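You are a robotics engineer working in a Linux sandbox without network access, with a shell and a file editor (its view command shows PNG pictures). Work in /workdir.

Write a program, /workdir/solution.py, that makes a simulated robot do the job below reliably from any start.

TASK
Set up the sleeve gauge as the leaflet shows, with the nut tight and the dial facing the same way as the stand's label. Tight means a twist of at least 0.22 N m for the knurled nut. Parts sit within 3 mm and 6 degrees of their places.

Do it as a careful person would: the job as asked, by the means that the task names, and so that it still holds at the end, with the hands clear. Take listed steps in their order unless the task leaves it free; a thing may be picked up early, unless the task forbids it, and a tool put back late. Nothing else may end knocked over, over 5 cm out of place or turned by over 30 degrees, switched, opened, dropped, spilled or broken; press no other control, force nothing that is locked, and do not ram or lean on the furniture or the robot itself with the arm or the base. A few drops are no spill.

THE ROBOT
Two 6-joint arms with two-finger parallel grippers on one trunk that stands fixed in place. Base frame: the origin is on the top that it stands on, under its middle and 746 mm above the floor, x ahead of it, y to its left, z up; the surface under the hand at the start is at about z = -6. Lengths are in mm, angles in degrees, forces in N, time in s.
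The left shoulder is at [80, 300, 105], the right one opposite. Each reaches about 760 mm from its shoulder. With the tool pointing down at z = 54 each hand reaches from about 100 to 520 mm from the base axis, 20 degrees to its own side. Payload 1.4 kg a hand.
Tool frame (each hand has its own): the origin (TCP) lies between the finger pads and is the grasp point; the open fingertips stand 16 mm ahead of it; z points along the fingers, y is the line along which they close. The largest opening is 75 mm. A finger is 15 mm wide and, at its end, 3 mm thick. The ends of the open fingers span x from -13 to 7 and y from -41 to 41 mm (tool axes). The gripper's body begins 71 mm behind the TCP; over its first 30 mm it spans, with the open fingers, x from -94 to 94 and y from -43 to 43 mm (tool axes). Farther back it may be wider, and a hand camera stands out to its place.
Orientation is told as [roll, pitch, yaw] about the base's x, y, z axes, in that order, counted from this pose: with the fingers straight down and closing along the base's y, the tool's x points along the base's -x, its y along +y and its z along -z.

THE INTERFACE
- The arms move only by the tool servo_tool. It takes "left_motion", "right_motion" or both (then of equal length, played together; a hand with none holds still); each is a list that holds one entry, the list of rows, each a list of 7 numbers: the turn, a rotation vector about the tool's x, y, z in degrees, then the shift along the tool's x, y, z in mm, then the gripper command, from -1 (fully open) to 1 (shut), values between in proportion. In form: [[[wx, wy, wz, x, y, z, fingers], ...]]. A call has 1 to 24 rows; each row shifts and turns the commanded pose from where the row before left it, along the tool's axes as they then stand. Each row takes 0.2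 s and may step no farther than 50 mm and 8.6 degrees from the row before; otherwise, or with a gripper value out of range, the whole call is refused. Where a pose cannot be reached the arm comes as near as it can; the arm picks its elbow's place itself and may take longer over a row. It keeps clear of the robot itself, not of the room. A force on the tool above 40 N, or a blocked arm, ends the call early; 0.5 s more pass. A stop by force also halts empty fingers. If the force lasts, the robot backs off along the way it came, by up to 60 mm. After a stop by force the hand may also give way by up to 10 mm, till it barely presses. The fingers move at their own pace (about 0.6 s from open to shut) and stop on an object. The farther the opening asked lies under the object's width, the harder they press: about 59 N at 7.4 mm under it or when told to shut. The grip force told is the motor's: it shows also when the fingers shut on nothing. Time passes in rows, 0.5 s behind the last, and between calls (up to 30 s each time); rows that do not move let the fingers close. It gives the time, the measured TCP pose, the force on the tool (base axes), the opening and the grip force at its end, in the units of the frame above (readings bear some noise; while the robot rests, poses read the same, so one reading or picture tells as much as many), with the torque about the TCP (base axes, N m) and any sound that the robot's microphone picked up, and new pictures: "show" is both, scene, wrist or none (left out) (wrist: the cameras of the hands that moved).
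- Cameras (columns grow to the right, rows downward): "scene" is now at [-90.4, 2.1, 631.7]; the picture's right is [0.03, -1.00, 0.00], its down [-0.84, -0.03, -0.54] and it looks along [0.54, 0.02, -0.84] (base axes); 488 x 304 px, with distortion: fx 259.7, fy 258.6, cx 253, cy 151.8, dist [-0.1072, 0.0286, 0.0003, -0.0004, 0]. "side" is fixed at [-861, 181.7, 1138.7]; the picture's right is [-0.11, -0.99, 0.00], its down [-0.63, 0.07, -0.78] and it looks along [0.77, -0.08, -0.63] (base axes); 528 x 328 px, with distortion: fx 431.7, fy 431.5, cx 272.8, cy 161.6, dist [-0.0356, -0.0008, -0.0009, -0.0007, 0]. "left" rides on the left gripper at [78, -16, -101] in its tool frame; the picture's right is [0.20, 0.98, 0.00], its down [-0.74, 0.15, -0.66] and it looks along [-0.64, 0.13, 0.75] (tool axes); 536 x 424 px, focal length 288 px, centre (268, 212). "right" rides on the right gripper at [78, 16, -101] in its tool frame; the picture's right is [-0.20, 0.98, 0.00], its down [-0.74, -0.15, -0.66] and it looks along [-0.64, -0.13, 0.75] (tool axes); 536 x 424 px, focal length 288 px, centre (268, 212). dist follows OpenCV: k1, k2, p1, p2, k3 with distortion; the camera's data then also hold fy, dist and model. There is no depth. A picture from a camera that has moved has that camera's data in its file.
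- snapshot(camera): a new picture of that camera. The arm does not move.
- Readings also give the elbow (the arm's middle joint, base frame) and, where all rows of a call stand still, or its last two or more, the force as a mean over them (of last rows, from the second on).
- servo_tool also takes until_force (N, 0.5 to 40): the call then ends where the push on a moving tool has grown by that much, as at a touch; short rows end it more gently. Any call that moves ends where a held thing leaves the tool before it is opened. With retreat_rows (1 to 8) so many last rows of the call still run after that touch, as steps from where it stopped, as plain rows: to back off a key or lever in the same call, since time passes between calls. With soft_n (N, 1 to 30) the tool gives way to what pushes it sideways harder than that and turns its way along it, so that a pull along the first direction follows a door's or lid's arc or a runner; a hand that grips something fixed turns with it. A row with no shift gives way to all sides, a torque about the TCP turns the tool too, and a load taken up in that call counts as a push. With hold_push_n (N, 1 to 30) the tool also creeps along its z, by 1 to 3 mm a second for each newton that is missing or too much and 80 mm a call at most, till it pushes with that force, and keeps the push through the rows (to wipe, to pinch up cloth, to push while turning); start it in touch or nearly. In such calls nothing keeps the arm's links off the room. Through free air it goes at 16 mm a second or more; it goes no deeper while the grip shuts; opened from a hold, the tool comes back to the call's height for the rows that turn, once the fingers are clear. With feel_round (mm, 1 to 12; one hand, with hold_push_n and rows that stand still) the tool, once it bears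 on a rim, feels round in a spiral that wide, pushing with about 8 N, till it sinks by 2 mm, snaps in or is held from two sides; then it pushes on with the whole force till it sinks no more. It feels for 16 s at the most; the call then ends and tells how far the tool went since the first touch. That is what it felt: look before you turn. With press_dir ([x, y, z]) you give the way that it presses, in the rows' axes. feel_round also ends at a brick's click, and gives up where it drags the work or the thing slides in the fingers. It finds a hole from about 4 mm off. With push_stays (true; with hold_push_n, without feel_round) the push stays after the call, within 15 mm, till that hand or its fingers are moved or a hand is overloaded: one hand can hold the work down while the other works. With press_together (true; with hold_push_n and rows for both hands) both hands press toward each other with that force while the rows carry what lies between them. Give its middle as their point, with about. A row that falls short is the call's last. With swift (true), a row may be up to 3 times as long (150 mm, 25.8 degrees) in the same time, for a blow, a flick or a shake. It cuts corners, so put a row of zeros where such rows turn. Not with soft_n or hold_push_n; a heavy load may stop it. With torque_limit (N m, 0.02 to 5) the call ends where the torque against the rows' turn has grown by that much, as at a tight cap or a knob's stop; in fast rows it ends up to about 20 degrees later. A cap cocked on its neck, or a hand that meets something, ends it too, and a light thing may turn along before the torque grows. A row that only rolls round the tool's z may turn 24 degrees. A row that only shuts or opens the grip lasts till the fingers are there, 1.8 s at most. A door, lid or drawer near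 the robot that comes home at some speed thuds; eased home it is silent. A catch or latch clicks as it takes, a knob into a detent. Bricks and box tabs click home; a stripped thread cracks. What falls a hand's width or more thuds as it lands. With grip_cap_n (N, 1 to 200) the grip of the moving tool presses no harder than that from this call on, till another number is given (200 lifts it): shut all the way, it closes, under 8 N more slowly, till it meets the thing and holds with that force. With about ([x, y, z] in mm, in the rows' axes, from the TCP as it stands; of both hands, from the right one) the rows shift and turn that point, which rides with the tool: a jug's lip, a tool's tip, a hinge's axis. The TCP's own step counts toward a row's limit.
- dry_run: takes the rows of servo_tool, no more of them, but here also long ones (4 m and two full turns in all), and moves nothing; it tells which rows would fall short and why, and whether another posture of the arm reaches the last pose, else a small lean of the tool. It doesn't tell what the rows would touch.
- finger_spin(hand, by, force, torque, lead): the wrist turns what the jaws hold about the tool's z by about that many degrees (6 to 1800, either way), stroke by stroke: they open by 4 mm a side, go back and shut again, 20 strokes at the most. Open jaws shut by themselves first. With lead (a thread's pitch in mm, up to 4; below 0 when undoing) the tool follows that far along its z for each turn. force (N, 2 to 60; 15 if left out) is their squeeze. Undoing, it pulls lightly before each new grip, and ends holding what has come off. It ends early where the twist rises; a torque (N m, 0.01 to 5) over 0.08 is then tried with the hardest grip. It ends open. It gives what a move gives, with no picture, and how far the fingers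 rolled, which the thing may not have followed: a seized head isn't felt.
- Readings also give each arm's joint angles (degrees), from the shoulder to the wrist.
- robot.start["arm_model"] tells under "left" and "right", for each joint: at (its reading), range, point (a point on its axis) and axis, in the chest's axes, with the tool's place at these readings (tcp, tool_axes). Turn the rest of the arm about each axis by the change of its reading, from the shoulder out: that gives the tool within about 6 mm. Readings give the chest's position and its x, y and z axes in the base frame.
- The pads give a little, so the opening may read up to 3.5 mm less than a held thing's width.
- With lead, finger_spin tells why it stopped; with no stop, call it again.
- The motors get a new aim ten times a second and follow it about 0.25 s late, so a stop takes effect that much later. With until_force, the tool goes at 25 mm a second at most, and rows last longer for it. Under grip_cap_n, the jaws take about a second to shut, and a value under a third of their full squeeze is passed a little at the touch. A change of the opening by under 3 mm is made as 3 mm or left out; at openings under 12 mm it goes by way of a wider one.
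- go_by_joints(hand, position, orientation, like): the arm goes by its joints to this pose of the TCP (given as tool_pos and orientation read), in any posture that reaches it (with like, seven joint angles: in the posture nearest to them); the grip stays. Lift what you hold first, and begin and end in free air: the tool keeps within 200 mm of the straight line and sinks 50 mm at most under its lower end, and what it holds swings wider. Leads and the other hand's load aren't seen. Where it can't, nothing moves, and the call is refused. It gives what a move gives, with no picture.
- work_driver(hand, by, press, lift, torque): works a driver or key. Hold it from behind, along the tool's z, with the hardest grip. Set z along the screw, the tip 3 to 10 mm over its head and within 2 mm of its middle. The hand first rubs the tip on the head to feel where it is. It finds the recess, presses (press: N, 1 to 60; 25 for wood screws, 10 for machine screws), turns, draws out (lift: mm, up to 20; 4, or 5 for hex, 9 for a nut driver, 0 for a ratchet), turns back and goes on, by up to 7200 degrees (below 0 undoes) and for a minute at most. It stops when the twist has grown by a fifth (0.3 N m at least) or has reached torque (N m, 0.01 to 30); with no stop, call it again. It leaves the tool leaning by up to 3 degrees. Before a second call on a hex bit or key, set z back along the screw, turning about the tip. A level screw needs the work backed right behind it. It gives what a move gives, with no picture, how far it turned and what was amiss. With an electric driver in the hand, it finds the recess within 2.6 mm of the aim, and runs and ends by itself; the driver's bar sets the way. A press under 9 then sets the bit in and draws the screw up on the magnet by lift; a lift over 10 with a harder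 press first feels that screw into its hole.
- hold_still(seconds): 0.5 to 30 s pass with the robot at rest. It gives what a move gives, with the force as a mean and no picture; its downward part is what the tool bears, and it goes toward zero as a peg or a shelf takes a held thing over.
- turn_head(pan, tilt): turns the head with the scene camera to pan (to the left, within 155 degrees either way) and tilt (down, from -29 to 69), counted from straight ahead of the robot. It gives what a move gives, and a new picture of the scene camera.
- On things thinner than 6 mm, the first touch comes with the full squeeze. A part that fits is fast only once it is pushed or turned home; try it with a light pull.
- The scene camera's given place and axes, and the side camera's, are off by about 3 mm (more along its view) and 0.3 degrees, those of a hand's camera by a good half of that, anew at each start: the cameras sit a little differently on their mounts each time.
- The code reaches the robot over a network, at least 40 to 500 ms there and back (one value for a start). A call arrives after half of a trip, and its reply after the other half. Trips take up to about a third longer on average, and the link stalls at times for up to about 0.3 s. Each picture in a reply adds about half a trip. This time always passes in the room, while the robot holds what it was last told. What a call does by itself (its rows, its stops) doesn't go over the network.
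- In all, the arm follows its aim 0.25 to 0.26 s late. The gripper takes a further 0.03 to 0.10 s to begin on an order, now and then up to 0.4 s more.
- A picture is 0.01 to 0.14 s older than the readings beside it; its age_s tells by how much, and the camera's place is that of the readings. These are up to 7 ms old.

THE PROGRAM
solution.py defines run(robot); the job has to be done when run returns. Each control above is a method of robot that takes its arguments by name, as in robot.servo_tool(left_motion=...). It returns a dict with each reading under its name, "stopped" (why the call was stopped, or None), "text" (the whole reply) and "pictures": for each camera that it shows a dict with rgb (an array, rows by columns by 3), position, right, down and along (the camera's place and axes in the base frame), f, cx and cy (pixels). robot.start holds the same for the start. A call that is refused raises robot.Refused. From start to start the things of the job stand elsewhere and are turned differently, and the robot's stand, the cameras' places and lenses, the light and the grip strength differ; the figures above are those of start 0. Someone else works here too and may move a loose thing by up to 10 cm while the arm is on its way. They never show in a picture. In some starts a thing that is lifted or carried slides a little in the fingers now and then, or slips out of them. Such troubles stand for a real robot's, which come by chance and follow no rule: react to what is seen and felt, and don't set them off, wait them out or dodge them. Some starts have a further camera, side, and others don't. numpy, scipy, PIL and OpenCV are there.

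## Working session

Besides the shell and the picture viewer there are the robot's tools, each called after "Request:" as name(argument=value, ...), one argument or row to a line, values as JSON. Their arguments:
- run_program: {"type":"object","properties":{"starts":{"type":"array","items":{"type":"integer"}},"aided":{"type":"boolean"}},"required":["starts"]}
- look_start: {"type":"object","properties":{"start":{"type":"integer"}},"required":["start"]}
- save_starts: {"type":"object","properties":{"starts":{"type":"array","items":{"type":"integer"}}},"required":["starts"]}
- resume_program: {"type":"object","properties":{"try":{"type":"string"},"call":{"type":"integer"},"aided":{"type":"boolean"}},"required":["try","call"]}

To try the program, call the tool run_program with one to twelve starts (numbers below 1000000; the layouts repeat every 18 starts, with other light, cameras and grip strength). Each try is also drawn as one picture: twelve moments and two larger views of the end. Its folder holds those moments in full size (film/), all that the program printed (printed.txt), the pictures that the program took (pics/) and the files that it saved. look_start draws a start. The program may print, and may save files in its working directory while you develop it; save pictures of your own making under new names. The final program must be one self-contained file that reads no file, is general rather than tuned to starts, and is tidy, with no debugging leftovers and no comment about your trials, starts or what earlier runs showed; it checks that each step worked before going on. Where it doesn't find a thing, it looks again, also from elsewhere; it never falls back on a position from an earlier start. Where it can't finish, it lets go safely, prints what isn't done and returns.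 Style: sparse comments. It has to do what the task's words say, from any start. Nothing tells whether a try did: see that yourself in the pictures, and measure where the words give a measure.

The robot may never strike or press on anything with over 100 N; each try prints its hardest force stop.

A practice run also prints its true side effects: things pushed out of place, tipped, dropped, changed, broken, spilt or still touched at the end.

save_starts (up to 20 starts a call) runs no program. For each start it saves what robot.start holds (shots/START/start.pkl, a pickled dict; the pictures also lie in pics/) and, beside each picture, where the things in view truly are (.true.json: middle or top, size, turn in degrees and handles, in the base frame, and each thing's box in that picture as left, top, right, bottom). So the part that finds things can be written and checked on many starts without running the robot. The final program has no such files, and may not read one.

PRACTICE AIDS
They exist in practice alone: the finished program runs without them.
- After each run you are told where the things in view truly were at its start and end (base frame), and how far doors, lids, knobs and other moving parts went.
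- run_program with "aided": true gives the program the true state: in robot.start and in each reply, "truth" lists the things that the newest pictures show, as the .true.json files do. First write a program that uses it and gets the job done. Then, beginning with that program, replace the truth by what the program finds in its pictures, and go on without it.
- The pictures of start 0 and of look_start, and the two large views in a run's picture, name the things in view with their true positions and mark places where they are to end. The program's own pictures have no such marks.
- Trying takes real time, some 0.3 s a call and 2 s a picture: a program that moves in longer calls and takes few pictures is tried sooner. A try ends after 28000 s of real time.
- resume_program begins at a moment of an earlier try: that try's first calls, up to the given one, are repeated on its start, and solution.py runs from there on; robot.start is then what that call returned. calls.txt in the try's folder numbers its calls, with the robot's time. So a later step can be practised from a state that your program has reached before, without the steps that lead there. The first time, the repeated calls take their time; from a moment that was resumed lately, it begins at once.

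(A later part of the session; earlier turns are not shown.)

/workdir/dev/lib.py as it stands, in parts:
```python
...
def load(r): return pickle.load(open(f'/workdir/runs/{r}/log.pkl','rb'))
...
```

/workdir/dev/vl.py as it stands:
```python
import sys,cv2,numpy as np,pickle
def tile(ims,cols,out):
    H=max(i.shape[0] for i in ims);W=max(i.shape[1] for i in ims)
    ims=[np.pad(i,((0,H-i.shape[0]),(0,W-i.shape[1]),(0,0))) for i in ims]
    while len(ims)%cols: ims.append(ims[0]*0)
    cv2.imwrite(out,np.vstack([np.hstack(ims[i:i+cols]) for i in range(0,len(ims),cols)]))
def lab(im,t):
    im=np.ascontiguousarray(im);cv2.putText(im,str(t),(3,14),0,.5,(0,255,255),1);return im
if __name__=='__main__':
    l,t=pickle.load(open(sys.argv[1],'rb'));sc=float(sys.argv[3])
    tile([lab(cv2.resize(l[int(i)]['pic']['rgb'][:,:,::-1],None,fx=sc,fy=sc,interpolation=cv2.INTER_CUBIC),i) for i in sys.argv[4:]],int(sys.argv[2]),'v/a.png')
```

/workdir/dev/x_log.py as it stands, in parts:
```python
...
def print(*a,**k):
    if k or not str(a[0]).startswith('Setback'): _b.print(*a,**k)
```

```bash
cd /workdir && dev/n 029_start45 | sed -n '/== dial/,$p' | cut -c1-170
```

```text
[734/87] == dial
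[739/89] sight stand 0.65 n261 [0 0 -0.3 2.1 -1.4 -0.1] 
[739/89] sight stand 0.69 n310 [0.2 -0.1 0.1 0.1 -0.2 0.] 
[739/89] seated gauge arm 0.73 n354 [-0.2 0.5 0.1 0.1] 0.74 [0.3 -1.2 -0.2 0.6 0.1 0.4]
[746/91] votes dial [2 2.]
[746/91] plan dial right grasp 35 site 29 cost 17.4 pick 3.3 put 0.7
[754/92] sight dial 0.57 n297 [0 -0.3 0.4 -1.9 2.4 1.2] 
[756/93] sight dial 0.50 n305 [-0.1 -0.5 0.5 -1.8 1.9 1.9] 
[760/93] grasp miss [-0.2 0.2 -0.2 0.9 0.1 0.2] tilt 12.0
[761/93] width 53.1
[766/94] hold dial 0.42 n236 [-0.2 0.1 0.1 0.4 0.2 -0.7]
[766/94] off [0.1 0.3 -0.1 -2 5.1 24.7]
[771/94] lowered dial 0.3 [-0.4 1.1 0.3] tilt 11.0
[783/96] votes dial [2 1.6]
[783/96] plan dial left grasp 30 site 1 cost 9.5 pick 2.7 put 2.8
[795/97] sight dial 0.51 n274 [0 -0.5 1 -1.1 0.2 -0.8] 
[797/98] sight dial 0.51 n263 [-0.2 -0.3 -1.4 -0.1 0.1 -0.6] 
[802/98] grasp miss [0.2 -0.2 0 0 -0.7 0.3] tilt 42.0
[803/98] width 52.9
[809/99] hold dial 0.57 n205 [0.5 -0.5 0.6 -0.7 0.3 -0.6]
[809/99] sight gauge arm 0.84 n124 [0.1 -0.2 0.1 1 0.3 -0.9] 
[809/99] off [0 2.2 -0.3 -4.3 -1.3 2.6]
[815/100] hold dial 0.60 n206 [0.2 -0.1 0.2 -0.1 0 0.2]
[815/100] sight gauge arm 0.81 n140 [0.1 -0.3 0.1 0.4 -0.1 -0.6] 
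[815/100] off [0.6 -0.1 0.2 -0.6 -0.6 3.4]
[828/100] lowered dial 15.0 [0.5 1.3 15.] tilt 49.0
[828/100] BLOCKED
[830/101] hold dial 0.59 n204 [0.2 -0.2 0.1 -0.1 -0.1 0.2]
[830/101] sight gauge arm 0.80 n129 [0 -0.3 -0.1 0.5 -0.6 -0.1] 
[830/101] off [0.8 0 0.3 -0.5 1.8 1.2]
[839/102] hold dial 0.59 n203 [0.1 0 0.1 -0.1 0 0.1]
[839/102] sight gauge arm 0.80 n132 [0 0 0 -0.2 -0.3 -0.4] 
[839/102] off [0.3 0.1 0.5 0.4 -0.5 4.3]
[851/102] lowered dial 14.9 [1.6 1.3 14.9] tilt 50.0
[851/102] BLOCKED
[853/103] hold dial 0.59 n203 [0.1 -0.2 0.1 -0.1 0 0.1]
[853/103] sight gauge arm 0.79 n152 [0 -0.4 0 0.3 -0.2 0.] 
[853/103] off [1.2 -1.2 -0.4 -1.5 1 -2.3]
[865/104] hold dial 0.59 n202 [0.1 0 0 0 0 0.1]
[865/104] sight gauge arm 0.83 n127 [0 -0.2 -0.2 -1 -0.7 -1.1] 
[865/104] off [-1.2 -0.2 -0.6 1.5 0.1 4.1]
[878/104] lowered dial 19.3 [1.5 1.5 19.3] tilt 50.0
[878/104] BLOCKED
[880/105] hold dial 0.59 n202 [0.1 -0.1 0.1 -0.1 0 0.1]
[880/105] sight gauge arm 0.78 n143 [-0.1 -0.4 0.1 0.9 0.5 0.] 
[880/105] off [2 -0.5 0 -0.6 1.2 -4.4]
[890/106] hold dial 0.59 n202 [0 0 0 -0.1 0 0.1]
[890/106] sight gauge arm 0.83 n131 [0 -0.3 -0.2 -0.8 -0.2 -0.7] 
[890/106] off [-0.3 -0.1 -0.1 1 1.2 4.1]
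[904/106] lowered dial 14.0 [1.2 1 14.] tilt 50.0
[904/106] BLOCKED
[906/107] hold dial 0.60 n202 [0 -0.2 -0.1 0 0 0.1]
[906/107] sight gauge arm 0.76 n138 [0 -0.4 -0.3 0.2 -0.4 -0.2] 
[906/107] off [0.2 -0.7 0.2 -0.2 1.4 -2.8]
[919/108] hold dial 0.59 n202 [0 0 -0.1 0 0 0.1]
[919/108] sight gauge arm 0.77 n140 [0.1 -0.3 -0.1 0.4 -0.1 -1.1] 
[919/108] off [-0.7 -0.3 -0.5 -0.2 -0.7 4.]
[937/108] lowered dial 0.2 [-0.3 0.9 0.2] tilt 49.0
[943/110] sight gauge arm 0.83 n112 [0 -0.2 -0.3 -0.3 -0.7 -0.5] 
[943/110] sight gauge arm 0.00 n0 [0 0 0 0 0 0.] 
[943/110] seated dial 0.47 n206 [0.2 -1.2 0.1 -0.] 0.52 [1.4 0.1 -0.1 -0.7 0 -2.]
[954/112] votes dial [0 0 2 2.]
[959/112] cpu 78
```

```bash
cd /workdir && dev/n 029_start46 | sed -n '/== dial/,$p' | cut -c1-170; cat dev/n; grep -n "level" runs/029_start45/notes.txt | awk -F'[][/]' '$2>815 && $2<940' | cut -c1-140 | head -70
```

```text
[784/90] == dial
[789/92] sight stand 0.71 n249 [0 0 -0.1 -0.1 -0.1 -0.3] 
[789/92] sight stand 0.68 n299 [0.2 -0.1 0 0.5 -0.2 -0.2] 
[789/92] seated gauge arm 0.73 n364 [-0.3 0.4 0.4 0.1] 0.73 [0.1 -1.6 -0.3 0.5 0.4 0.5]
[796/94] votes dial [2 2.]
[796/94] plan dial right grasp 52 site 3 cost 14.9 pick 0.6 put 0.6
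[804/95] sight dial 0.52 n308 [0 -0.1 1 0.1 1.6 0.6] 
[806/96] sight dial 0.53 n332 [0.1 -0.4 0.4 -0.1 0.9 0.4] 
[808/96] grasp miss [-0.1 -0.3 0.2 -0.8 0 -0.3] tilt 0.0
[809/96] width 53.0
[814/97] hold dial 0.48 n281 [-0.2 0 1 0.1 0.1 0.1]
[814/97] off [-0.3 1 -1.8 -4.6 -0.3 22.1]
[822/97] lowered dial 0.6 [0.1 0.5 0.6] tilt 0.0
[834/99] votes dial [2 2.]
[834/99] plan dial left grasp 30 site 1 cost 9.7 pick 2.6 put 3.1
[846/100] sight dial 0.45 n282 [-0.3 -0.3 1 0.1 2.6 -0.9] 
[848/101] sight dial 0.44 n263 [-0.3 -0.4 -2.5 0.5 0.6 -0.8] 
[852/101] grasp miss [-0.1 0.1 0 -0.5 -0.1 -0.4] tilt 42.0
[853/101] width 53.0
[859/102] hold dial 0.54 n203 [0.6 -0.4 0.6 -0.6 0.1 -0.5]
[859/102] sight gauge arm 0.84 n122 [0.1 -0.2 0 0.3 -0.8 -0.7] 
[859/102] off [0 1.8 0.1 -3.1 1.4 4.8]
[867/103] hold dial 0.56 n207 [0.4 -0.2 0.2 -0.1 -0.1 0.2]
[867/103] sight gauge arm 0.79 n123 [0.1 -0.2 0 0.3 -0.3 -0.3] 
[867/103] off [0.2 0.1 0.2 -0.1 -0.2 4.]
[879/103] lowered dial 14.4 [1.4 1.9 14.4] tilt 50.0
[879/103] BLOCKED
[881/104] hold dial 0.58 n207 [0.4 -0.2 0.2 -0.1 -0.1 0.1]
[881/104] sight gauge arm 0.75 n131 [0 -0.3 -0.1 0.2 -0.2 -0.3] 
[881/104] off [1.4 -1.2 -0.3 -0.6 1.1 -1.3]
[889/105] hold dial 0.57 n208 [0.2 0 0.1 -0.1 -0.1 0.1]
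[889/105] sight gauge arm 0.81 n123 [0.1 -0.2 0.1 0.5 0.1 -0.3] 
[889/105] off [-0.6 0.4 -0.6 -0.1 0.3 3.4]
[896/105] lowered dial 14.7 [1.2 1.7 14.7] tilt 50.0
[896/105] BLOCKED
[898/106] hold dial 0.57 n204 [0.2 0 0.1 0 -0.1 0.1]
[898/106] sight gauge arm 0.78 n144 [0 -0.3 0 0.4 -0.2 -0.1] 
[898/106] off [1 -0.5 0.3 -2.8 3.4 -6.9]
[907/107] hold dial 0.56 n207 [0.2 -0.1 0.1 0 -0.1 0.]
[907/107] sight gauge arm 0.81 n131 [0 0 -0.1 -0.1 0.2 -0.] 
[907/107] off [-0.6 -0.3 -0.1 0.2 0 4.1]
[917/107] lowered dial 19.6 [1 1.3 19.6] tilt 50.0
[917/107] BLOCKED
[919/108] hold dial 0.57 n204 [0.1 -0.1 0.1 0 0 -0.]
[919/108] sight gauge arm 0.80 n133 [-0.1 -0.2 -0.1 0.3 0.3 0.3] 
[919/108] off [0.6 -0.5 0.1 1 1.8 -3.1]
[931/109] hold dial 0.57 n203 [0.1 0 0 0 0 0.]
[931/109] sight gauge arm 0.77 n124 [-0.1 -0.3 -0.2 -0.6 -0.4 -0.7] 
[931/109] off [-0.4 -0.5 -0.3 -0.2 0.2 3.1]
[943/109] lowered dial 14.6 [1.6 1.8 14.6] tilt 50.0
[943/109] BLOCKED
[945/110] hold dial 0.57 n203 [0 -0.1 0 0 0 0.]
[945/110] sight gauge arm 0.77 n142 [0 -0.3 -0.2 -0.3 -0.5 -0.] 
[945/110] off [1 -0.6 0.3 1.3 2.1 -5.4]
[952/111] hold dial 0.56 n203 [0 0 0 0 0 -0.]
[952/111] sight gauge arm 0.78 n124 [0 -0.2 -0.1 0.3 0.2 -0.5] 
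[952/111] off [-0.6 0 -0.5 -0.4 0.2 3.5]
[966/111] lowered dial 0.4 [0.5 1.3 0.4] tilt 49.0
[975/113] sight gauge arm 0.81 n119 [0.1 -0.1 -0.3 -0.9 -0.1 -0.1] 
[975/113] sight gauge arm 0.73 n128 [0 0 -0.3 0 1.6 0.8] 
[975/113] seated dial 0.37 n388 [-0.8 -0.3 0.5 -0.1] 0.42 [1.9 1.4 -0.4 -0.4 0.7 0.5]
[982/115] votes dial [0 0 2 2.]
[987/115] cpu 147
grep -v -E "match|~" /workdir/runs/$1/notes.txt | sed "s/  */ /g; s/\[ /[/g; s/ \]/]/g; s/\. / /g; s/-0\([] ]\)/0\1/g" | cut -c1-150
411:[823/100] ~       level 22.4 [ 0.1 -2.  23.4] [ 0.2 -0.3  0.7] [ 0.1 -1.4 -0.4]
412:[824/100] ~       level 19.9 [ 0.6 -0.4 22.2] [ 0.3 -0.8 -0. ] [-0.3 -1.8 -1.4]
413:[825/100] ~       level 17.4 [ 0.   1.1 15. ] [0.5 0.  0.4] [-1.7  1.8 -0.1]
414:[826/100] ~       level 14.0 [ 0.2  1.  15.2] [ 0.6 -0.1  0.3] [-2.   2.   0.1]
415:[827/100] ~       level 11.5 [ 0.1  0.9 14.9] [ 0.4 -0.   0.5] [-1.9  2.7  1.6]
416:[828/100] ~       level 9.0 [ 0.5  1.3 15. ] [ 0.5 -0.2  0.4] [-2.2 -0.1  1.9]
425:[846/102] ~       level 22.0 [-0.7  1.5 18.5] [1.  0.6 0.3] [-0.7 -0.1 -0.6]
426:[847/102] ~       level 17.5 [-0.2 -0.1 17.9] [0.4 0.4 0.5] [-0.5  1.8 -0.8]
427:[848/102] ~       level 15.0 [-0.3 -0.2 16.5] [0.4 0.5 0.6] [ 0.2  0.8 -1.6]
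428:[849/102] ~       level 12.5 [ 0.7  1.2 15.5] [ 0.9 -0.1  0.4] [-2.3  0.6  1.5]
429:[850/102] ~       level 10.0 [ 1.   1.2 15.4] [ 0.8 -0.4  0.4] [-4.6 -1.8  5.9]
430:[851/102] ~       level 7.5 [ 1.6  1.3 14.9] [ 0.7 -1.6 -0.1] [-4.5 -0.2  5.6]
439:[874/104] ~       level 22.0 [ 0.4 -1.3 23.8] [-0.8  0.1 -0.3] [ 0.3  0.  -0.7]
440:[875/104] ~       level 19.5 [-0.   0.6 19.9] [ 0.2  0.4 -0.1] [-0.4  0.8  0.2]
441:[876/104] ~       level 17.0 [-0.   0.4 19.9] [-0.2  0.3  0.3] [-2.   1.1  2.4]
442:[877/104] ~       level 14.5 [ 1.7  1.7 19.4] [ 0.8 -0.7  0.5] [-2.8  3.3  3.3]
443:[878/104] ~       level 12.0 [ 1.5  1.5 19.3] [ 0.7 -0.9  0.2] [-4.8 -0.2  5.5]
452:[899/106] ~       level 22.1 [ 0.3 -2.1 21.4] [-0.3 -0.3  0.3] [ 0.3  1.4 -1.9]
453:[900/106] ~       level 19.6 [-1.1  2.3 15.9] [1.4 0.4 0.4] [ 0.5  0.2 -0.2]
454:[901/106] ~       level 14.9 [-0.1  0.1 15.3] [0.8 0.1 0.7] [-0.7  1.1 -0.1]
455:[902/106] ~       level 12.4 [ 0.4  0.8 15.7] [ 0.1 -0.5  0.2] [-1.  -2.2  0.1]
456:[903/106] ~       level 9.9 [ 0.6  0.6 14.4] [-0.  -0.9  0.4] [-1.8  3.3  0.9]
457:[904/106] ~       level 7.4 [ 1.2  1.  14. ] [ 0.4 -1.2  0.3] [-3.7  3.7  4.4]
466:[928/108] ~       level 22.4 [ 0.1 -1.4 22.2] [-0.5 -0.1  0.3] [-0.7  0.9 -1.7]
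467:[929/108] ~       level 19.9 [-0.5 -0.3 21.7] [-0.2  0.1  0.2] [ 0.  -1.3  0.5]
468:[930/108] ~       level 17.4 [-0.3  0.9 15.7] [0.5 0.2 0.7] [ 0.7  0.  -0.8]
469:[931/108] ~       level 14.7 [ 0.2 -0.5 15.6] [0.6 0.1 0.4] [-1.1  1.2 -1.3]
470:[932/108] ~       level 12.2 [ 0.5  1.2 14.1] [ 0.7 -0.1  1.1] [-1.9  2.9 -0.6]
471:[933/108] ~       level 9.7 [ 0.   1.3 12.2] [-0.1 -0.3 -0. ] [-1.  -3.3 -1.4]
472:[934/108] ~       level 7.2 [-0.5  1.2  4.6] [0.2 0.1 0.1] [-0.5  1.1 -1.2]
473:[935/108] ~       level 3.6 [-0.3  0.7  2.1] [0.4 0.2 0.2] [-0.5  1.1 -0.7]
474:[936/108] ~       level 1.1 [-0.5  0.8  0.9] [0.4 0.3 0.3] [-1.6  0.5 -0.4]
475:[937/108] ~       level -0.4 [-0.3  0.9  0.2] [0.6 0.2 0.4] [-0.1  0.9  0.4]
```

```bash
cd /workdir && cat src/f_arm.py
```

```text
# ------------------------------------------------------------------ motion

class Arm(Linkage):
    """Drives one arm; `aim` is the commanded posture, `q` the one that is read."""

    DRAG = np.array([0.3, 0.8, 0.5, 0.55, 0.48, 0.38])
    GIVE = np.array([0.7, 0.7, 0.7, 5.4, 5.4, 5.4])  # degrees for each kg and dm

    def __init__(self, robot, hand):
        super().__init__(hand, robot.start)
        self.robot, self.reply = robot, robot.start
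        self.q = self.aim = joints_for(self.base, self.reported(robot.start))
        self.side, self.opening, self.drift = 0.0, 75.0, np.zeros(6)
        self.berth = PARK * [self.out, 1, 1, 1, 1, 1]
        self.load, self.hold, self.girth, self.barred = None, None, 0.0, np.zeros((0, 6))

    @property
    def tool(self):
        return self.frames(self.q, self.side)[-1]

    @property
    def width(self):
        return self.reply[f'{self.hand}_gripper_width']

    @property
    def parked(self):
        return np.allclose(self.aim, self.berth, atol=[3, 3, 3, 12, 5, 5])

    @property
    def twist(self):
        return self.reply[f'{self.hand}_moment'][2]

    @property
    def trim(self):
        """How far the aim has to lie from the posture when no friction holds the joints."""
        return self.drift - (self.load.mass * self.GIVE * self.levers(self.q, PAD) if self.load else 0)

    def balls(self, q, opening, links=(2, 3)):
        frames = self.frames(q)
        groups = [(frames[-1], hand_balls(opening, self.out))] + [(frames[k], np.array(LINK_BALLS[k])) for k in links]
        return np.concatenate([apply(F, b[:, :3]) for F, b in groups], -2), np.concatenate([b[:, 3] for _, b in groups])

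    def read(self, reply, aims=()):
        """Takes in a reply, and follows which side of its gear play the first joint is on."""
        motor, self.reply, self.q = self.q[0], reply, joints_for(self.base, self.reported(reply))
        for aim, drag in [(a[0], self.DRAG[0] + 0.15) for a in aims] + [(self.q[0], 0)]:
            moved = np.clip(motor, aim - drag, aim + drag) - motor
            motor += moved
            self.side = np.clip(self.side + moved / max(0.03, -self.error[self.PLAY]), -1, 1)

    def motion(self, aims):
        poses = chain(self.base, np.vstack([self.aim, *aims]))[-1]
        return {f'{self.hand}_motion': [[[*map(float, turn_of(D)), *map(float, D[:3, 3]), float(1 - self.opening / 37.5)]
                                         for D in inv(poses[:-1]) @ poses[1:]]]}

    def send(self, aims, **options):
        self.read(self.robot.servo_tool(**self.motion(aims), **options), aims)
        self.aim, load = np.array(aims[-1]), self.load
        if load and self.width < self.girth - 6:
            load.T, load.level, self.load = self.tool @ self.hold, False, None
        if self.reply['stopped']:
            self.aim = self.q
            raise Setback(f"the {self.hand} arm {self.reply['stopped']}")
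        if 'short by' in self.reply['text']:
            self.aim = self.q
            self.bar(aims[-1])
            raise Setback(f'the {self.hand} arm fell short')
        if self.load is not load:
            raise Setback(f'the {load.name} has slipped out of the fingers')

    def permits(self, postures):
        """Asks the robot whether it would go this way, and remembers where it would not."""
        path = filled(np.vstack([self.aim, *postures]), 1)
        path = path[np.linspace(0, len(path) - 1, 25).astype(int)]
        try:
            short = re.search(r'\(row (\d+)', self.robot.dry_run(**self.motion(path[1:]))['text'])
        except self.robot.Refused:
            return True
        if short:
            note('    BARRED', path[int(short[1])].round(), short[1], short.string[short.end():][:50])
            self.bar(path[int(short[1])])
        return not short

    def bar(self, q):
        self.barred = np.vstack([self.barred, q])

    def risk(self, q, first=0):
        """Up to 1 near a barred posture."""
        return np.exp(-(((q[:, None] - self.barred[first:]) / [10, 10, 12, 12, 12, 25]) ** 2).sum(2)).max(1, initial=0)

    def follow(self, postures, pace=1.0):
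        """Runs through the postures, easing in and out."""
        path = filled(np.vstack([self.aim, *postures]), 1)
        poses = chain(self.base, path)[-1]
        steps = np.diff(poses, axis=0)
        turns = np.degrees(norm(steps[:, :3, :3], axis=(1, 2))) / np.sqrt(2)
        rows = np.r_[0, np.cumsum(np.max([norm(steps[:, :3, 3], axis=1) / 30, turns / 5.4,
                                          abs(np.diff(path, axis=0)).max(1) / 6], 0))] / pace
        calls = int(rows[-1] / 23) + 1
        t = np.linspace(0, 1, int(rows[-1] / calls) + 2)[1:]
        for call in range(calls):
            at = (call + t * t * (3 - 2 * t)) * rows[-1] / calls
            self.send(np.array([np.interp(at, rows, joint) for joint in path.T]).T)

    def posture(self, tool):
        q = self.joints(tool, self.side)
        if self.room(q).min() < -3:
            raise Setback(f'the {self.hand} arm cannot reach there')
        return q

    def glide(self, tool, pace=0.4):
        """A straight move, with the aim leading each joint by its friction."""
        start = self.tool
        way = gap(start, tool)
        self.trail([nudge(start, way * t) for t in np.linspace(0, 1, int(norm(way) / 4) + 2)[1:]], pace)

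    def trail(self, tools, pace):
        path, trim = self.posture(np.array(tools)), self.trim
        lead, aims = np.clip(self.aim - self.q - trim, -self.DRAG, self.DRAG), []
        for before, q in zip([self.q, *path], path):
            lead = np.clip(lead + 5 * (q - before), -self.DRAG, self.DRAG)
            aims.append(np.clip(q + trim + lead, *self.limits))
        self.follow(aims, pace)

    def correct(self, tool, point=PAD, firmness=0.7):
        """One step toward a pose. It moves as few joints as will do, since each one stops a little off."""
        frames = self.frames(self.q, self.side)
        at = apply(frames[-1], point)
        weight = np.array([0.8, 0.8, 0.8, 1, 1, 0.6])
        J = self.influence(frames, 0, 0, at)[:, :6] * weight[:, None]
        miss = np.r_[gap(frames[-1], tool)[:3], apply(tool, point) - at] * weight
        used = np.array(list(itertools.product((0, 1), repeat=6)))[1:]
        steps = np.linalg.pinv(J * used[:, None]) @ miss * used
        scatter = (norm(J, axis=0) * [0.09, 0.1, 0.14, 0.1, 0.08, 0.08]) ** 2
        step = steps[np.argmin(((steps @ J.T - miss) ** 2).sum(1) + used @ scatter + 0.02 * (steps ** 2).sum(1))]
        way = np.sign(step)
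        step[0] -= self.error[self.PLAY] * (way[0] - self.side) * abs(way[0])
        before, trim = self.q, self.trim
        lead = self.aim - before - trim
        lead = np.where(way, way * np.clip(way * lead, 0.9 * self.DRAG, self.DRAG + firmness),
                        np.clip(lead, -0.8 * self.DRAG, 0.8 * self.DRAG))
        self.follow([np.clip(before + step + trim + lead, *self.limits)], 0.15)
        moved = np.sign(self.q - before) * (abs(self.q - before) > 0.25)
        surplus = abs(moved) * np.clip(self.aim - self.q - trim - moved * self.DRAG, -0.8, 0.8)
        self.drift = np.clip(self.drift + 0.3 * surplus, -1.2, 1.2)

    def settle(self, tool, point=PAD, tolerance=1.0, tries=12):
        """Corrects till the pose is near enough, and grows less choosy as it goes."""
        for k in range(tries):
            miss = max(norm(apply(tool, point) - apply(self.tool, point)), norm(gap(self.tool, tool)[:3]) / 1.2)
            if miss < tolerance * max(1, (k + 1) / 5):
                return
            self.correct(tool, point)

    def grip(self, opening):
        if min(opening, 75) != self.opening or abs(self.width - self.opening) > 3:
            self.opening = min(opening, 75)
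            self.send([self.aim] * 3)

    def relax(self):
        rest = self.q + self.drift / 2
        self.follow([np.clip(self.aim, rest - self.DRAG / 2, rest + self.DRAG / 2)], 0.4)

    def regain(self):
        """Sets the robot's own aim to a known pose; a stop of either arm changes it."""
        position, orientation, like = (list(map(float, self.reply[f'{self.hand}_{key}']))
                                       for key in ('tool_pos', 'orientation', 'joint angles'))
        with contextlib.suppress(self.robot.Refused):
            reply = self.robot.go_by_joints(hand=self.hand, position=position, orientation=orientation, like=like)
            self.aim, self.drift = self.q, np.zeros(6)
            self.read(reply)

    def picture(self):
        self.send([self.aim], show='wrist')
        return self.reply['pictures'][self.hand]
```

```bash
cd /workdir && cat dev/hv.py dev/hv2.py dev/rp.py dev/pv.py; cat dev/x_log.py
```

```text
"hv.py RUN: saves in-hand views with true tilt -> dev/hold/RUN.pkl"
import sys,os;sys.path.insert(0,'dev')
from rp import *
os.makedirs('dev/hold',exist_ok=True)
patch='''
_S=[]
_o3=Job.check_hold
def _s3(self,arm,view):
    v=view;t=[t for t in arm.reply.get('truth',[]) if arm.load.name.split()[-1] in t['name'] and 'rest' not in t['name'] and 'holder' not in t['name']]
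    _S.append((arm.load.name,(v.n,v.rgb.astype(np.uint8),v.T.copy(),v.clear,v.f,v.centre),arm.tool,arm.hold,t[0].get('tilt',0) if t else None,{t.name:t.T for t in self.things}))
    _o3(self,arm,view)
Job.check_hold=_s3
'''
r=sys.argv[1]
G=replay(r,2000,patch=patch);G['pickle'].dump(G['_S'],open(f'dev/hold/{r}.pkl','wb'))
__name__='x';exec(open('dev/sv2.py').read())
def holds(name):
    for f in sorted(glob.glob('dev/hold/*.pkl')):
        for s in pickle.load(open(f,'rb')):
            if s[0]==name: yield f[9:-4].replace('_start','.'),mk(s[1]),s[2],s[3],s[4],[(SH[k],T) for k,T in s[5].items() if k in SH and k!=name and T is not None]
if len(sys.argv)==2:
  name=sys.argv[1];p=P[name];last=None
  for r,v,tool,hold,tilt,O in holds(name):
    if r!=last: h0=hold;last=r;print('\n',r,end=' ')
    axes=np.kron(np.eye(2),tool[:3,:3]);firm,slid=(axes*np.square(s)@axes.T for s in ([.5,.6,.5,.7,.3,.7],[1,6,1,4,.4,4]))
    a,b=Fit([v],p.shape,tool@h0,firm,O,6),Fit([v],p.shape,tool@h0,slid,O,16);g=gap(h0,inv(tool)@b.T);ga=gap(h0,inv(tool)@a.T)
    print(f'| t{tilt} h0 {angle((tool@h0)[:3,2],Z):.0f} firm {ga[1]:.1f} {a.score:.2f} slid {angle(b.T[:3,2],Z):.0f} {g[1]:.0f},{g[3]:.1f},{g[5]:.1f} {b.score:.2f}',end=' ')
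"offline replay helper: job=replay(run,ncalls) runs the run's own solution.py"
import sys,glob,os
def replay(run,n,src=None,patch=''):
    r=glob.glob('/workdir/runs/'+run)[0];G={};os.makedirs('/tmp/rp%d'%os.getpid(),exist_ok=True);os.chdir('/tmp/rp%d'%os.getpid())
    code=open(src or r+'/solution.py').read().split('import glob as _g')[0]
    exec(compile(code+open('/workdir/dev/x_replay.py').read()+patch,'sol','exec'),G)
    class Done(BaseException): pass
    class Live:
        Refused=type('Refused',(Exception,),{})
        def __getattr__(s,k): raise Done
    init=G['Scene'].__init__
    def I(s,robot): G['job']=s;init(s,robot)
    G['Scene'].__init__=I
    R=G['_Replay'](run,n,Live());R.n=min(n,len(R.log));G['R']=R
    try: G['run'](R)
    except Done: pass
    G['notes']=open('notes.txt').read();os.chdir('/workdir');return G
"pv.py run cols scale [crop x0,y0,x1,y1] n...  -> v/a.png with fit overlays"
import sys,glob,cv2,pickle,numpy as np
sys.path[:0]=['/workdir/dev']
from vl import tile,lab
r=glob.glob(f'/workdir/runs/{sys.argv[1]}')[0];cols=int(sys.argv[2]);sc=float(sys.argv[3])
F=pickle.load(open(r+'/log.pkl','rb'))[2];P=[f for f in sorted(glob.glob(r+'/pics/*.png'),key=lambda f:int(f.split('/')[-1].split('_')[0])) if '/000_' not in f]
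ims=[];c=(0,0,536,424);ov=True
for a in sys.argv[4:]:
    if a=='raw': ov=not ov;continue
    if ',' in a: c=tuple(map(int,a.split(',')));continue
    im=cv2.resize(cv2.imread(P[int(a)-1])[c[1]:c[3],c[0]:c[2]],None,fx=sc,fy=sc,interpolation=cv2.INTER_CUBIC if sc>1 else cv2.INTER_AREA)
    for k,(s,uv) in enumerate(F.get(int(a),{}).values() if ov else []):
        for u in ((uv-c[:2]+.5)*sc-.5).round().astype(int):
            if 0<=u[0]<im.shape[1] and 0<=u[1]<im.shape[0]: im[u[1],u[0]]=[(0,255,0),(255,0,255),(0,255,255),(255,255,0)][k%4]
    ims.append(lab(im,a))
tile(ims,cols,'/workdir/v/a.png')
import pickle,time,traceback
np.set_printoptions(precision=1,suppress=True,linewidth=200)
_N=open('notes.txt','w');_LOG=[];_FITS={};_pics=[0]
def note(*a): print(f'[{len(_LOG)}/{_pics[0]}]',*a,file=_N,flush=True)
class _Rec:
    def __init__(s,r): s.r=r;s.start=r.start;s.Refused=r.Refused
    def __getattr__(s,n):
        def f(**k):
            rep=getattr(s.r,n)(**k);c=dict(rep)
            if rep.get('pictures'): _pics[0]+=1;c['pictures']={h:{a:b for a,b in p.items() if a!='rgb'} for h,p in rep['pictures'].items()}
            _LOG.append((n,k,c))
            if rep.get('stopped'): note('STOP',rep['stopped'])
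            if n!='dry_run' and 'short' in rep.get('text',''): note('SHORT',[l for l in rep['text'].split('\n') if 'short' in l])
            return rep
        return f
_fi=Fit.__init__
def _init(s,views,shape,guess,spread,others=(),*a,**k):
    _fi(s,views,shape,guess,spread,others,*a,**k)
    for v in views:
        if hasattr(v,'n'):
            d=_FITS.setdefault(v.n,{})
            if s.score>d.get(id(shape),(0,))[0]: d[id(shape)]=(s.score,v.trace(shape,s.T,others)[1].astype(np.float32))
Fit.__init__=_init
_hv=HandView.__init__
def _hinit(s,arm): _hv(s,arm);s.n=_pics[0]
HandView.__init__=_hinit
_main=globals().get('run')
def run(robot):
    t=time.process_time()
    try: (globals().get('trial') or _main)(_Rec(robot))
    except Exception: note(traceback.format_exc());print(traceback.format_exc()[-300:])
    note('cpu',round(time.process_time()-t))
    pickle.dump((_LOG,robot.start,_FITS),open('log.pkl','wb'))
def fine(*a): note('~',*a)
import builtins as _b
def print(*a,**k):
    if k or not str(a[0]).startswith('Setback'): _b.print(*a,**k)
```

```bash
cd /workdir && for r in runs/02[4-9]_start*; do n=$(basename $r); dev/n $n | sed -n '/== dial/,$p' | grep -E "plan dial|lowered" | awk -v n=$n '/plan/{g=$4" g"$6" s"$8} /lowered/{print n, g, $4, $5,$6, "tilt", $NF}' | grep " s1 "; done
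```

```text
024_start12 right g47 s1 -0.4 [-0.2 -0.7 tilt 59.0
024_start16 right g30 s1 0.2 [0.2 -1.6 tilt 49.0
024_start17 right g47 s1 14.6 [3.3 -0.2 tilt 61.0
024_start17 right g47 s1 -0.2 [-1.3 0.1 tilt 59.0
024_start5 right g47 s1 0.2 [-0.1 -0.8 tilt 59.0
024_start8 left g198 s1 0.7 [0 0 tilt 18.0
024_start9 left g30 s1 -0.3 [-0.5 0.3 tilt 49.0
025_start18 right g47 s1 0.6 [0.3 -0.8 tilt 59.0
025_start19 left g31 s1 0.6 [-0.1 0.7 tilt 55.0
025_start20 left g30 s1 0.3 [-0.6 -0.2 tilt 48.0
025_start21 right g30 s1 0.8 [1.2 -0.1 tilt 50.0
025_start22 left g30 s1 -0.5 [-1 0.6 tilt 48.0
025_start24 left g34 s1 14.2 [2.2 -0.4 tilt 75.0
025_start24 left g34 s1 14.4 [2.5 -0.1 tilt 75.0
025_start24 left g34 s1 15.1 [1.5 -0.6 tilt 76.0
025_start24 left g34 s1 0.5 [0 -0.8 tilt 77.0
026_start25 right g47 s1 0.0 [1.7 0.8 tilt 59.0
026_start28 left g30 s1 -0.0 [-0.6 0.7 tilt 48.0
026_start31 left g197 s1 -0.2 [-0.4 0.4 tilt 9.0
026_start32 left g47 s1 -0.4 [0.4 -0.5 tilt 59.0
026_start33 left g47 s1 -0.2 [0.9 -0.2 tilt 59.0
027_start25 right g47 s1 -0.9 [0.1 1 tilt 59.0
027_start29 left g47 s1 -1.3 [0.1 -0.3 tilt 60.0
027_start47 left g47 s1 0.2 [0.5 -0.2 tilt 59.0
027_start48 right g47 s1 -0.7 [1 0.8 tilt 60.0
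027_start49 left g197 s1 -0.5 [-0.4 0.9 tilt 8.0
027_start52 right g30 s1 0.5 [0 -0.5 tilt 49.0
028_start36 left g30 s1 1.6 [2.3 -1.1 tilt 49.0
028_start37 left g30 s1 0.6 [1.4 0.8 tilt 51.0
028_start38 left g30 s1 0.7 [0.2 -0.4 tilt 49.0
028_start39 right g30 s1 0.6 [0.1 -1.2 tilt 49.0
028_start40 left g30 s1 0.6 [-0.2 0.7 tilt 49.0
028_start41 left g47 s1 -0.7 [0.8 -0.3 tilt 59.0
029_start42 left g34 s1 0.5 [1.2 -0.4 tilt 75.0
029_start44 left g198 s1 0.3 [-0.5 -0.2 tilt 18.0
029_start45 left g30 s1 15.0 [0.5 1.3 tilt 49.0
029_start45 left g30 s1 14.9 [1.6 1.3 tilt 50.0
029_start45 left g30 s1 19.3 [1.5 1.5 tilt 50.0
029_start45 left g30 s1 14.0 [1.2 1 tilt 50.0
029_start45 left g30 s1 0.2 [-0.3 0.9 tilt 49.0
029_start46 left g30 s1 14.4 [1.4 1.9 tilt 50.0
029_start46 left g30 s1 14.7 [1.2 1.7 tilt 50.0
029_start46 left g30 s1 19.6 [1 1.3 tilt 50.0
029_start46 left g30 s1 14.6 [1.6 1.8 tilt 50.0
029_start46 left g30 s1 0.4 [0.5 1.3 tilt 49.0
029_start50 left g47 s1 -1.2 [-0.1 -0.2 tilt 60.0
```

```bash
cd /workdir && export OMP_NUM_THREADS=1; python dev/pv.py 029_start45 2 1.8 100 raw 100
```

```text
(no output)
```

View /workdir/v/a.png

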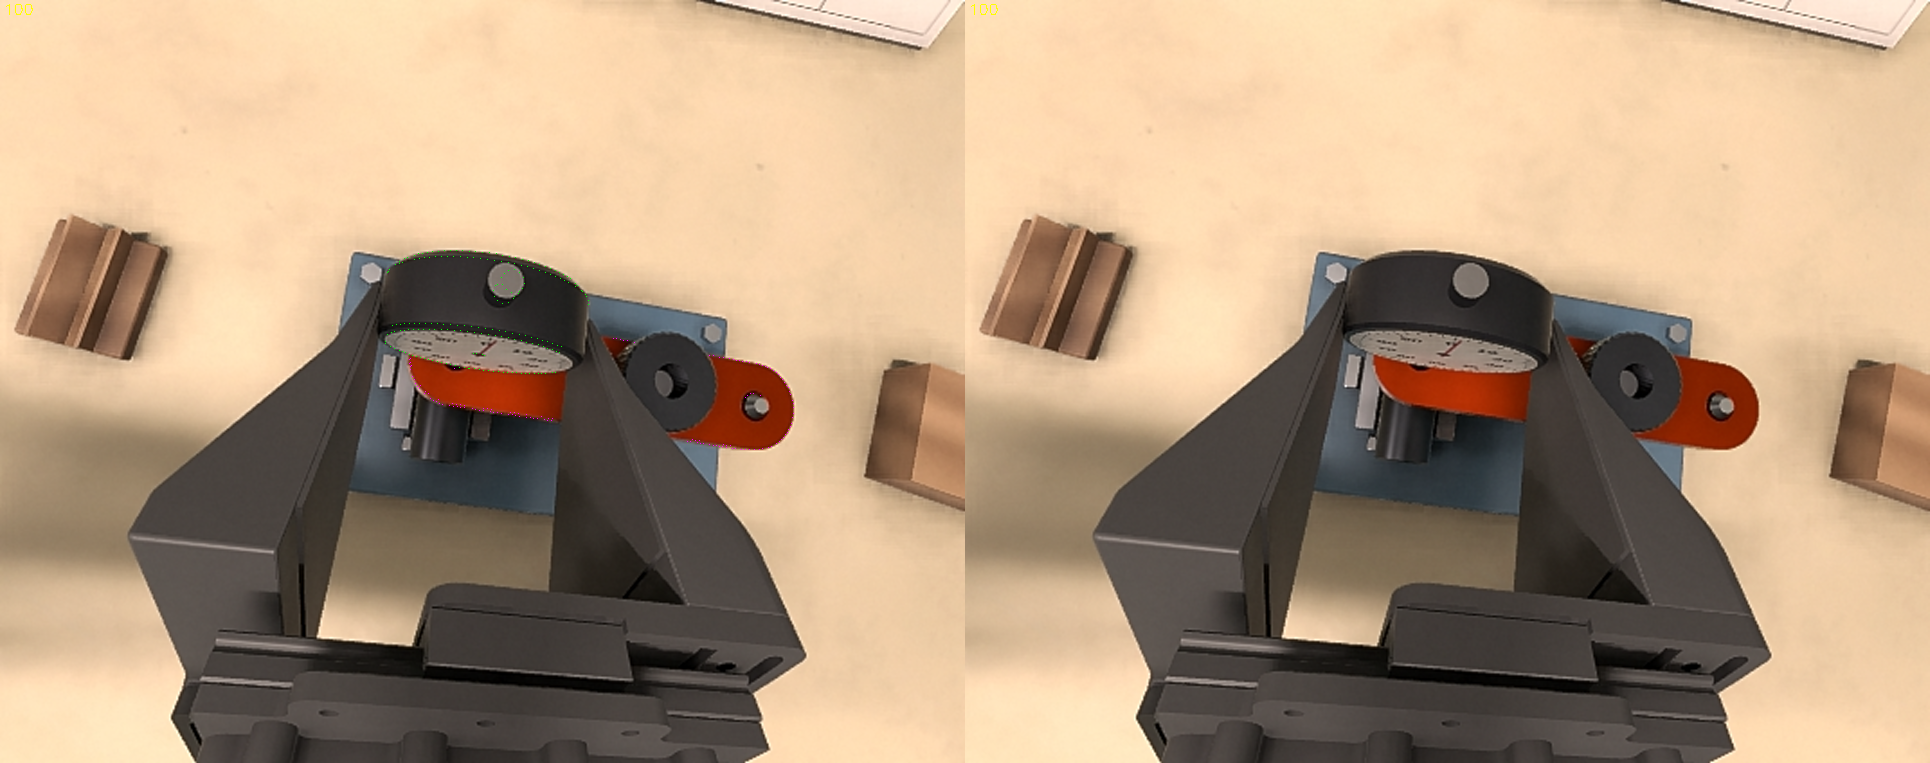

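```bash
cd /workdir && export OMP_NUM_THREADS=1; python - <<'E'
import pickle,numpy as np
for r,rng in (('029_start45',list(range(806,830))+[839,851,865,878,919,927,937,943,954]),('029_start46',[859,867,875,879,889,896,907,917,952,960,966,975])):
    L=pickle.load(open(f'runs/{r}/log.pkl','rb'))[0]
    for i in rng:
        t=L[i-1][2].get('truth',[])
        print(r,i,[(x['name'][:8],x.get('centre'),x.get('yaw'),x.get('tilt')) for x in t if ('dial' in x['name'] and 'holder' not in x['name']) or 'arm' in x['name']])
print([x for x in t if 'dial' in x['name']])
E
```

```text
029_start45 806 [('gauge ar', [339.0, -25.0, 80.0], -79.0, 0), ('dial gau', [172.0, -103.0, 51.0], 89.0, 90)]
029_start45 807 [('gauge ar', [339.0, -25.0, 80.0], -79.0, 0), ('dial gau', [247.0, -7.0, 138.0], 19.0, 71)]
029_start45 808 [('gauge ar', [339.0, -25.0, 80.0], -79.0, 0), ('dial gau', [322.0, 34.0, 140.0], -79.0, 2)]
029_start45 809 [('gauge ar', [339.0, -25.0, 80.0], -79.0, 0), ('dial gau', [322.0, 34.0, 140.0], -79.0, 2)]
029_start45 810 [('gauge ar', [339.0, -25.0, 80.0], -79.0, 0), ('dial gau', [326.0, 34.0, 140.0], -78.0, 2)]
029_start45 811 [('gauge ar', [339.0, -25.0, 80.0], -79.0, 0), ('dial gau', [326.0, 35.0, 137.0], -78.0, 2)]
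029_start45 812 [('gauge ar', [339.0, -25.0, 80.0], -79.0, 0), ('dial gau', [327.0, 34.0, 137.0], -78.0, 2)]
029_start45 813 [('gauge ar', [339.0, -25.0, 80.0], -79.0, 0), ('dial gau', [327.0, 34.0, 137.0], -78.0, 2)]
029_start45 814 [('gauge ar', [339.0, -25.0, 80.0], -79.0, 0), ('dial gau', [326.0, 35.0, 137.0], -78.0, 2)]
029_start45 815 [('gauge ar', [339.0, -25.0, 80.0], -79.0, 0), ('dial gau', [326.0, 35.0, 137.0], -78.0, 2)]
029_start45 816 [('gauge ar', [339.0, -25.0, 80.0], -79.0, 0), ('dial gau', [327.0, 34.0, 134.0], -78.0, 2)]
029_start45 817 [('gauge ar', [339.0, -25.0, 80.0], -79.0, 0), ('dial gau', [326.0, 35.0, 133.0], -78.0, 2)]
029_start45 818 [('gauge ar', [339.0, -25.0, 80.0], -79.0, 0), ('dial gau', [327.0, 34.0, 133.0], -78.0, 2)]
029_start45 819 [('gauge ar', [339.0, -25.0, 80.0], -79.0, 0), ('dial gau', [326.0, 37.0, 132.0], -78.0, 1)]
029_start45 820 [('gauge ar', [339.0, -25.0, 80.0], -79.0, 0), ('dial gau', [327.0, 34.0, 133.0], -78.0, 2)]
029_start45 821 [('gauge ar', [339.0, -25.0, 80.0], -79.0, 0), ('dial gau', [326.0, 36.0, 133.0], -78.0, 1)]
029_start45 822 [('gauge ar', [339.0, -25.0, 80.0], -79.0, 0), ('dial gau', [327.0, 35.0, 133.0], -78.0, 2)]
029_start45 823 [('gauge ar', [339.0, -25.0, 80.0], -79.0, 0), ('dial gau', [327.0, 33.0, 132.0], -78.0, 2)]
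029_start45 824 [('gauge ar', [339.0, -25.0, 80.0], -79.0, 0), ('dial gau', [327.0, 35.0, 130.0], -78.0, 2)]
029_start45 825 [('gauge ar', [339.0, -25.0, 80.0], -79.0, 0), ('dial gau', [327.0, 36.0, 124.0], -78.0, 2)]
029_start45 826 [('gauge ar', [339.0, -25.0, 80.0], -79.0, 0), ('dial gau', [327.0, 36.0, 124.0], -78.0, 1)]
029_start45 827 [('gauge ar', [339.0, -25.0, 80.0], -79.0, 0), ('dial gau', [327.0, 36.0, 124.0], -78.0, 2)]
029_start45 828 [('gauge ar', [339.0, -25.0, 80.0], -79.0, 0), ('dial gau', [327.0, 36.0, 124.0], -78.0, 2)]
029_start45 829 [('gauge ar', [339.0, -25.0, 80.0], -79.0, 0), ('dial gau', [327.0, 37.0, 138.0], -78.0, 1)]
029_start45 839 [('gauge ar', [339.0, -25.0, 80.0], -79.0, 0), ('dial gau', [327.0, 35.0, 138.0], -78.0, 2)]
029_start45 851 [('gauge ar', [339.0, -25.0, 80.0], -79.0, 0), ('dial gau', [326.0, 35.0, 124.0], -79.0, 3)]
029_start45 865 [('gauge ar', [339.0, -25.0, 80.0], -79.0, 0), ('dial gau', [330.0, 35.0, 138.0], -79.0, 3)]
029_start45 878 [('gauge ar', [339.0, -25.0, 80.0], -79.0, 0), ('dial gau', [327.0, 35.0, 129.0], -79.0, 2)]
029_start45 919 [('gauge ar', [339.0, -25.0, 80.0], -79.0, 0), ('dial gau', [326.0, 35.0, 138.0], -79.0, 3)]
029_start45 927 [('gauge ar', [339.0, -25.0, 80.0], -79.0, 0), ('dial gau', [326.0, 35.0, 133.0], -79.0, 3)]
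029_start45 937 [('gauge ar', [339.0, -25.0, 80.0], -79.0, 0), ('dial gau', [326.0, 36.0, 109.0], -78.0, 2)]
029_start45 943 [('gauge ar', [339.0, -25.0, 80.0], -79.0, 0), ('dial gau', [326.0, 36.0, 109.0], -78.0, 0)]
029_start45 954 [('gauge ar', [339.0, -25.0, 80.0], -79.0, 0), ('dial gau', [326.0, 36.0, 109.0], -78.0, 0)]
029_start46 859 [('gauge ar', [308.0, -13.0, 81.0], -85.0, 0), ('dial gau', [300.0, 50.0, 143.0], -84.0, 2)]
029_start46 867 [('gauge ar', [308.0, -13.0, 81.0], -85.0, 0), ('dial gau', [303.0, 48.0, 138.0], -84.0, 1)]
029_start46 875 [('gauge ar', [308.0, -13.0, 81.0], -85.0, 0), ('dial gau', [304.0, 48.0, 130.0], -84.0, 2)]
029_start46 879 [('gauge ar', [308.0, -13.0, 81.0], -85.0, 0), ('dial gau', [303.0, 48.0, 125.0], -85.0, 3)]
029_start46 889 [('gauge ar', [308.0, -13.0, 81.0], -85.0, 0), ('dial gau', [304.0, 48.0, 138.0], -85.0, 2)]
029_start46 896 [('gauge ar', [308.0, -13.0, 81.0], -85.0, 0), ('dial gau', [303.0, 49.0, 125.0], -85.0, 2)]
029_start46 907 [('gauge ar', [308.0, -13.0, 81.0], -85.0, 0), ('dial gau', [305.0, 48.0, 138.0], -85.0, 3)]
029_start46 917 [('gauge ar', [308.0, -13.0, 81.0], -85.0, 0), ('dial gau', [304.0, 48.0, 130.0], -85.0, 2)]
029_start46 952 [('gauge ar', [308.0, -13.0, 81.0], -85.0, 0), ('dial gau', [303.0, 49.0, 138.0], -86.0, 3)]
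029_start46 960 [('gauge ar', [308.0, -13.0, 81.0], -85.0, 0), ('dial gau', [303.0, 48.0, 127.0], -85.0, 2)]
029_start46 966 [('gauge ar', [308.0, -13.0, 81.0], -85.0, 0), ('dial gau', [303.0, 50.0, 110.0], -85.0, 2)]
029_start46 975 [('gauge ar', [308.0, -13.0, 81.0], -85.0, 0), ('dial gau', [304.0, 49.0, 110.0], -85.0, 0)]
[{'name': 'dial gauge', 'centre': [304.0, 49.0, 110.0], 'size': [54.0, 18.0, 90.0], 'yaw': -85.0, 'tilt': 0, 'foot_top_z': [65.0, 155.0]}, {'name': 'dial holder', 'centre': [520.0, -230.0, 13.0], 'size': [140.0, 70.0, 30.0], 'yaw': -83.0, 'tilt': 0, 'foot_top_z': [-2.0, 28.0]}]
```

```bash
cd /workdir && export OMP_NUM_THREADS=1; python dev/pv.py 029_start46 3 3.2 170,110,370,290 100 101 103 raw 100 101 103
```

```text
(no output)
```

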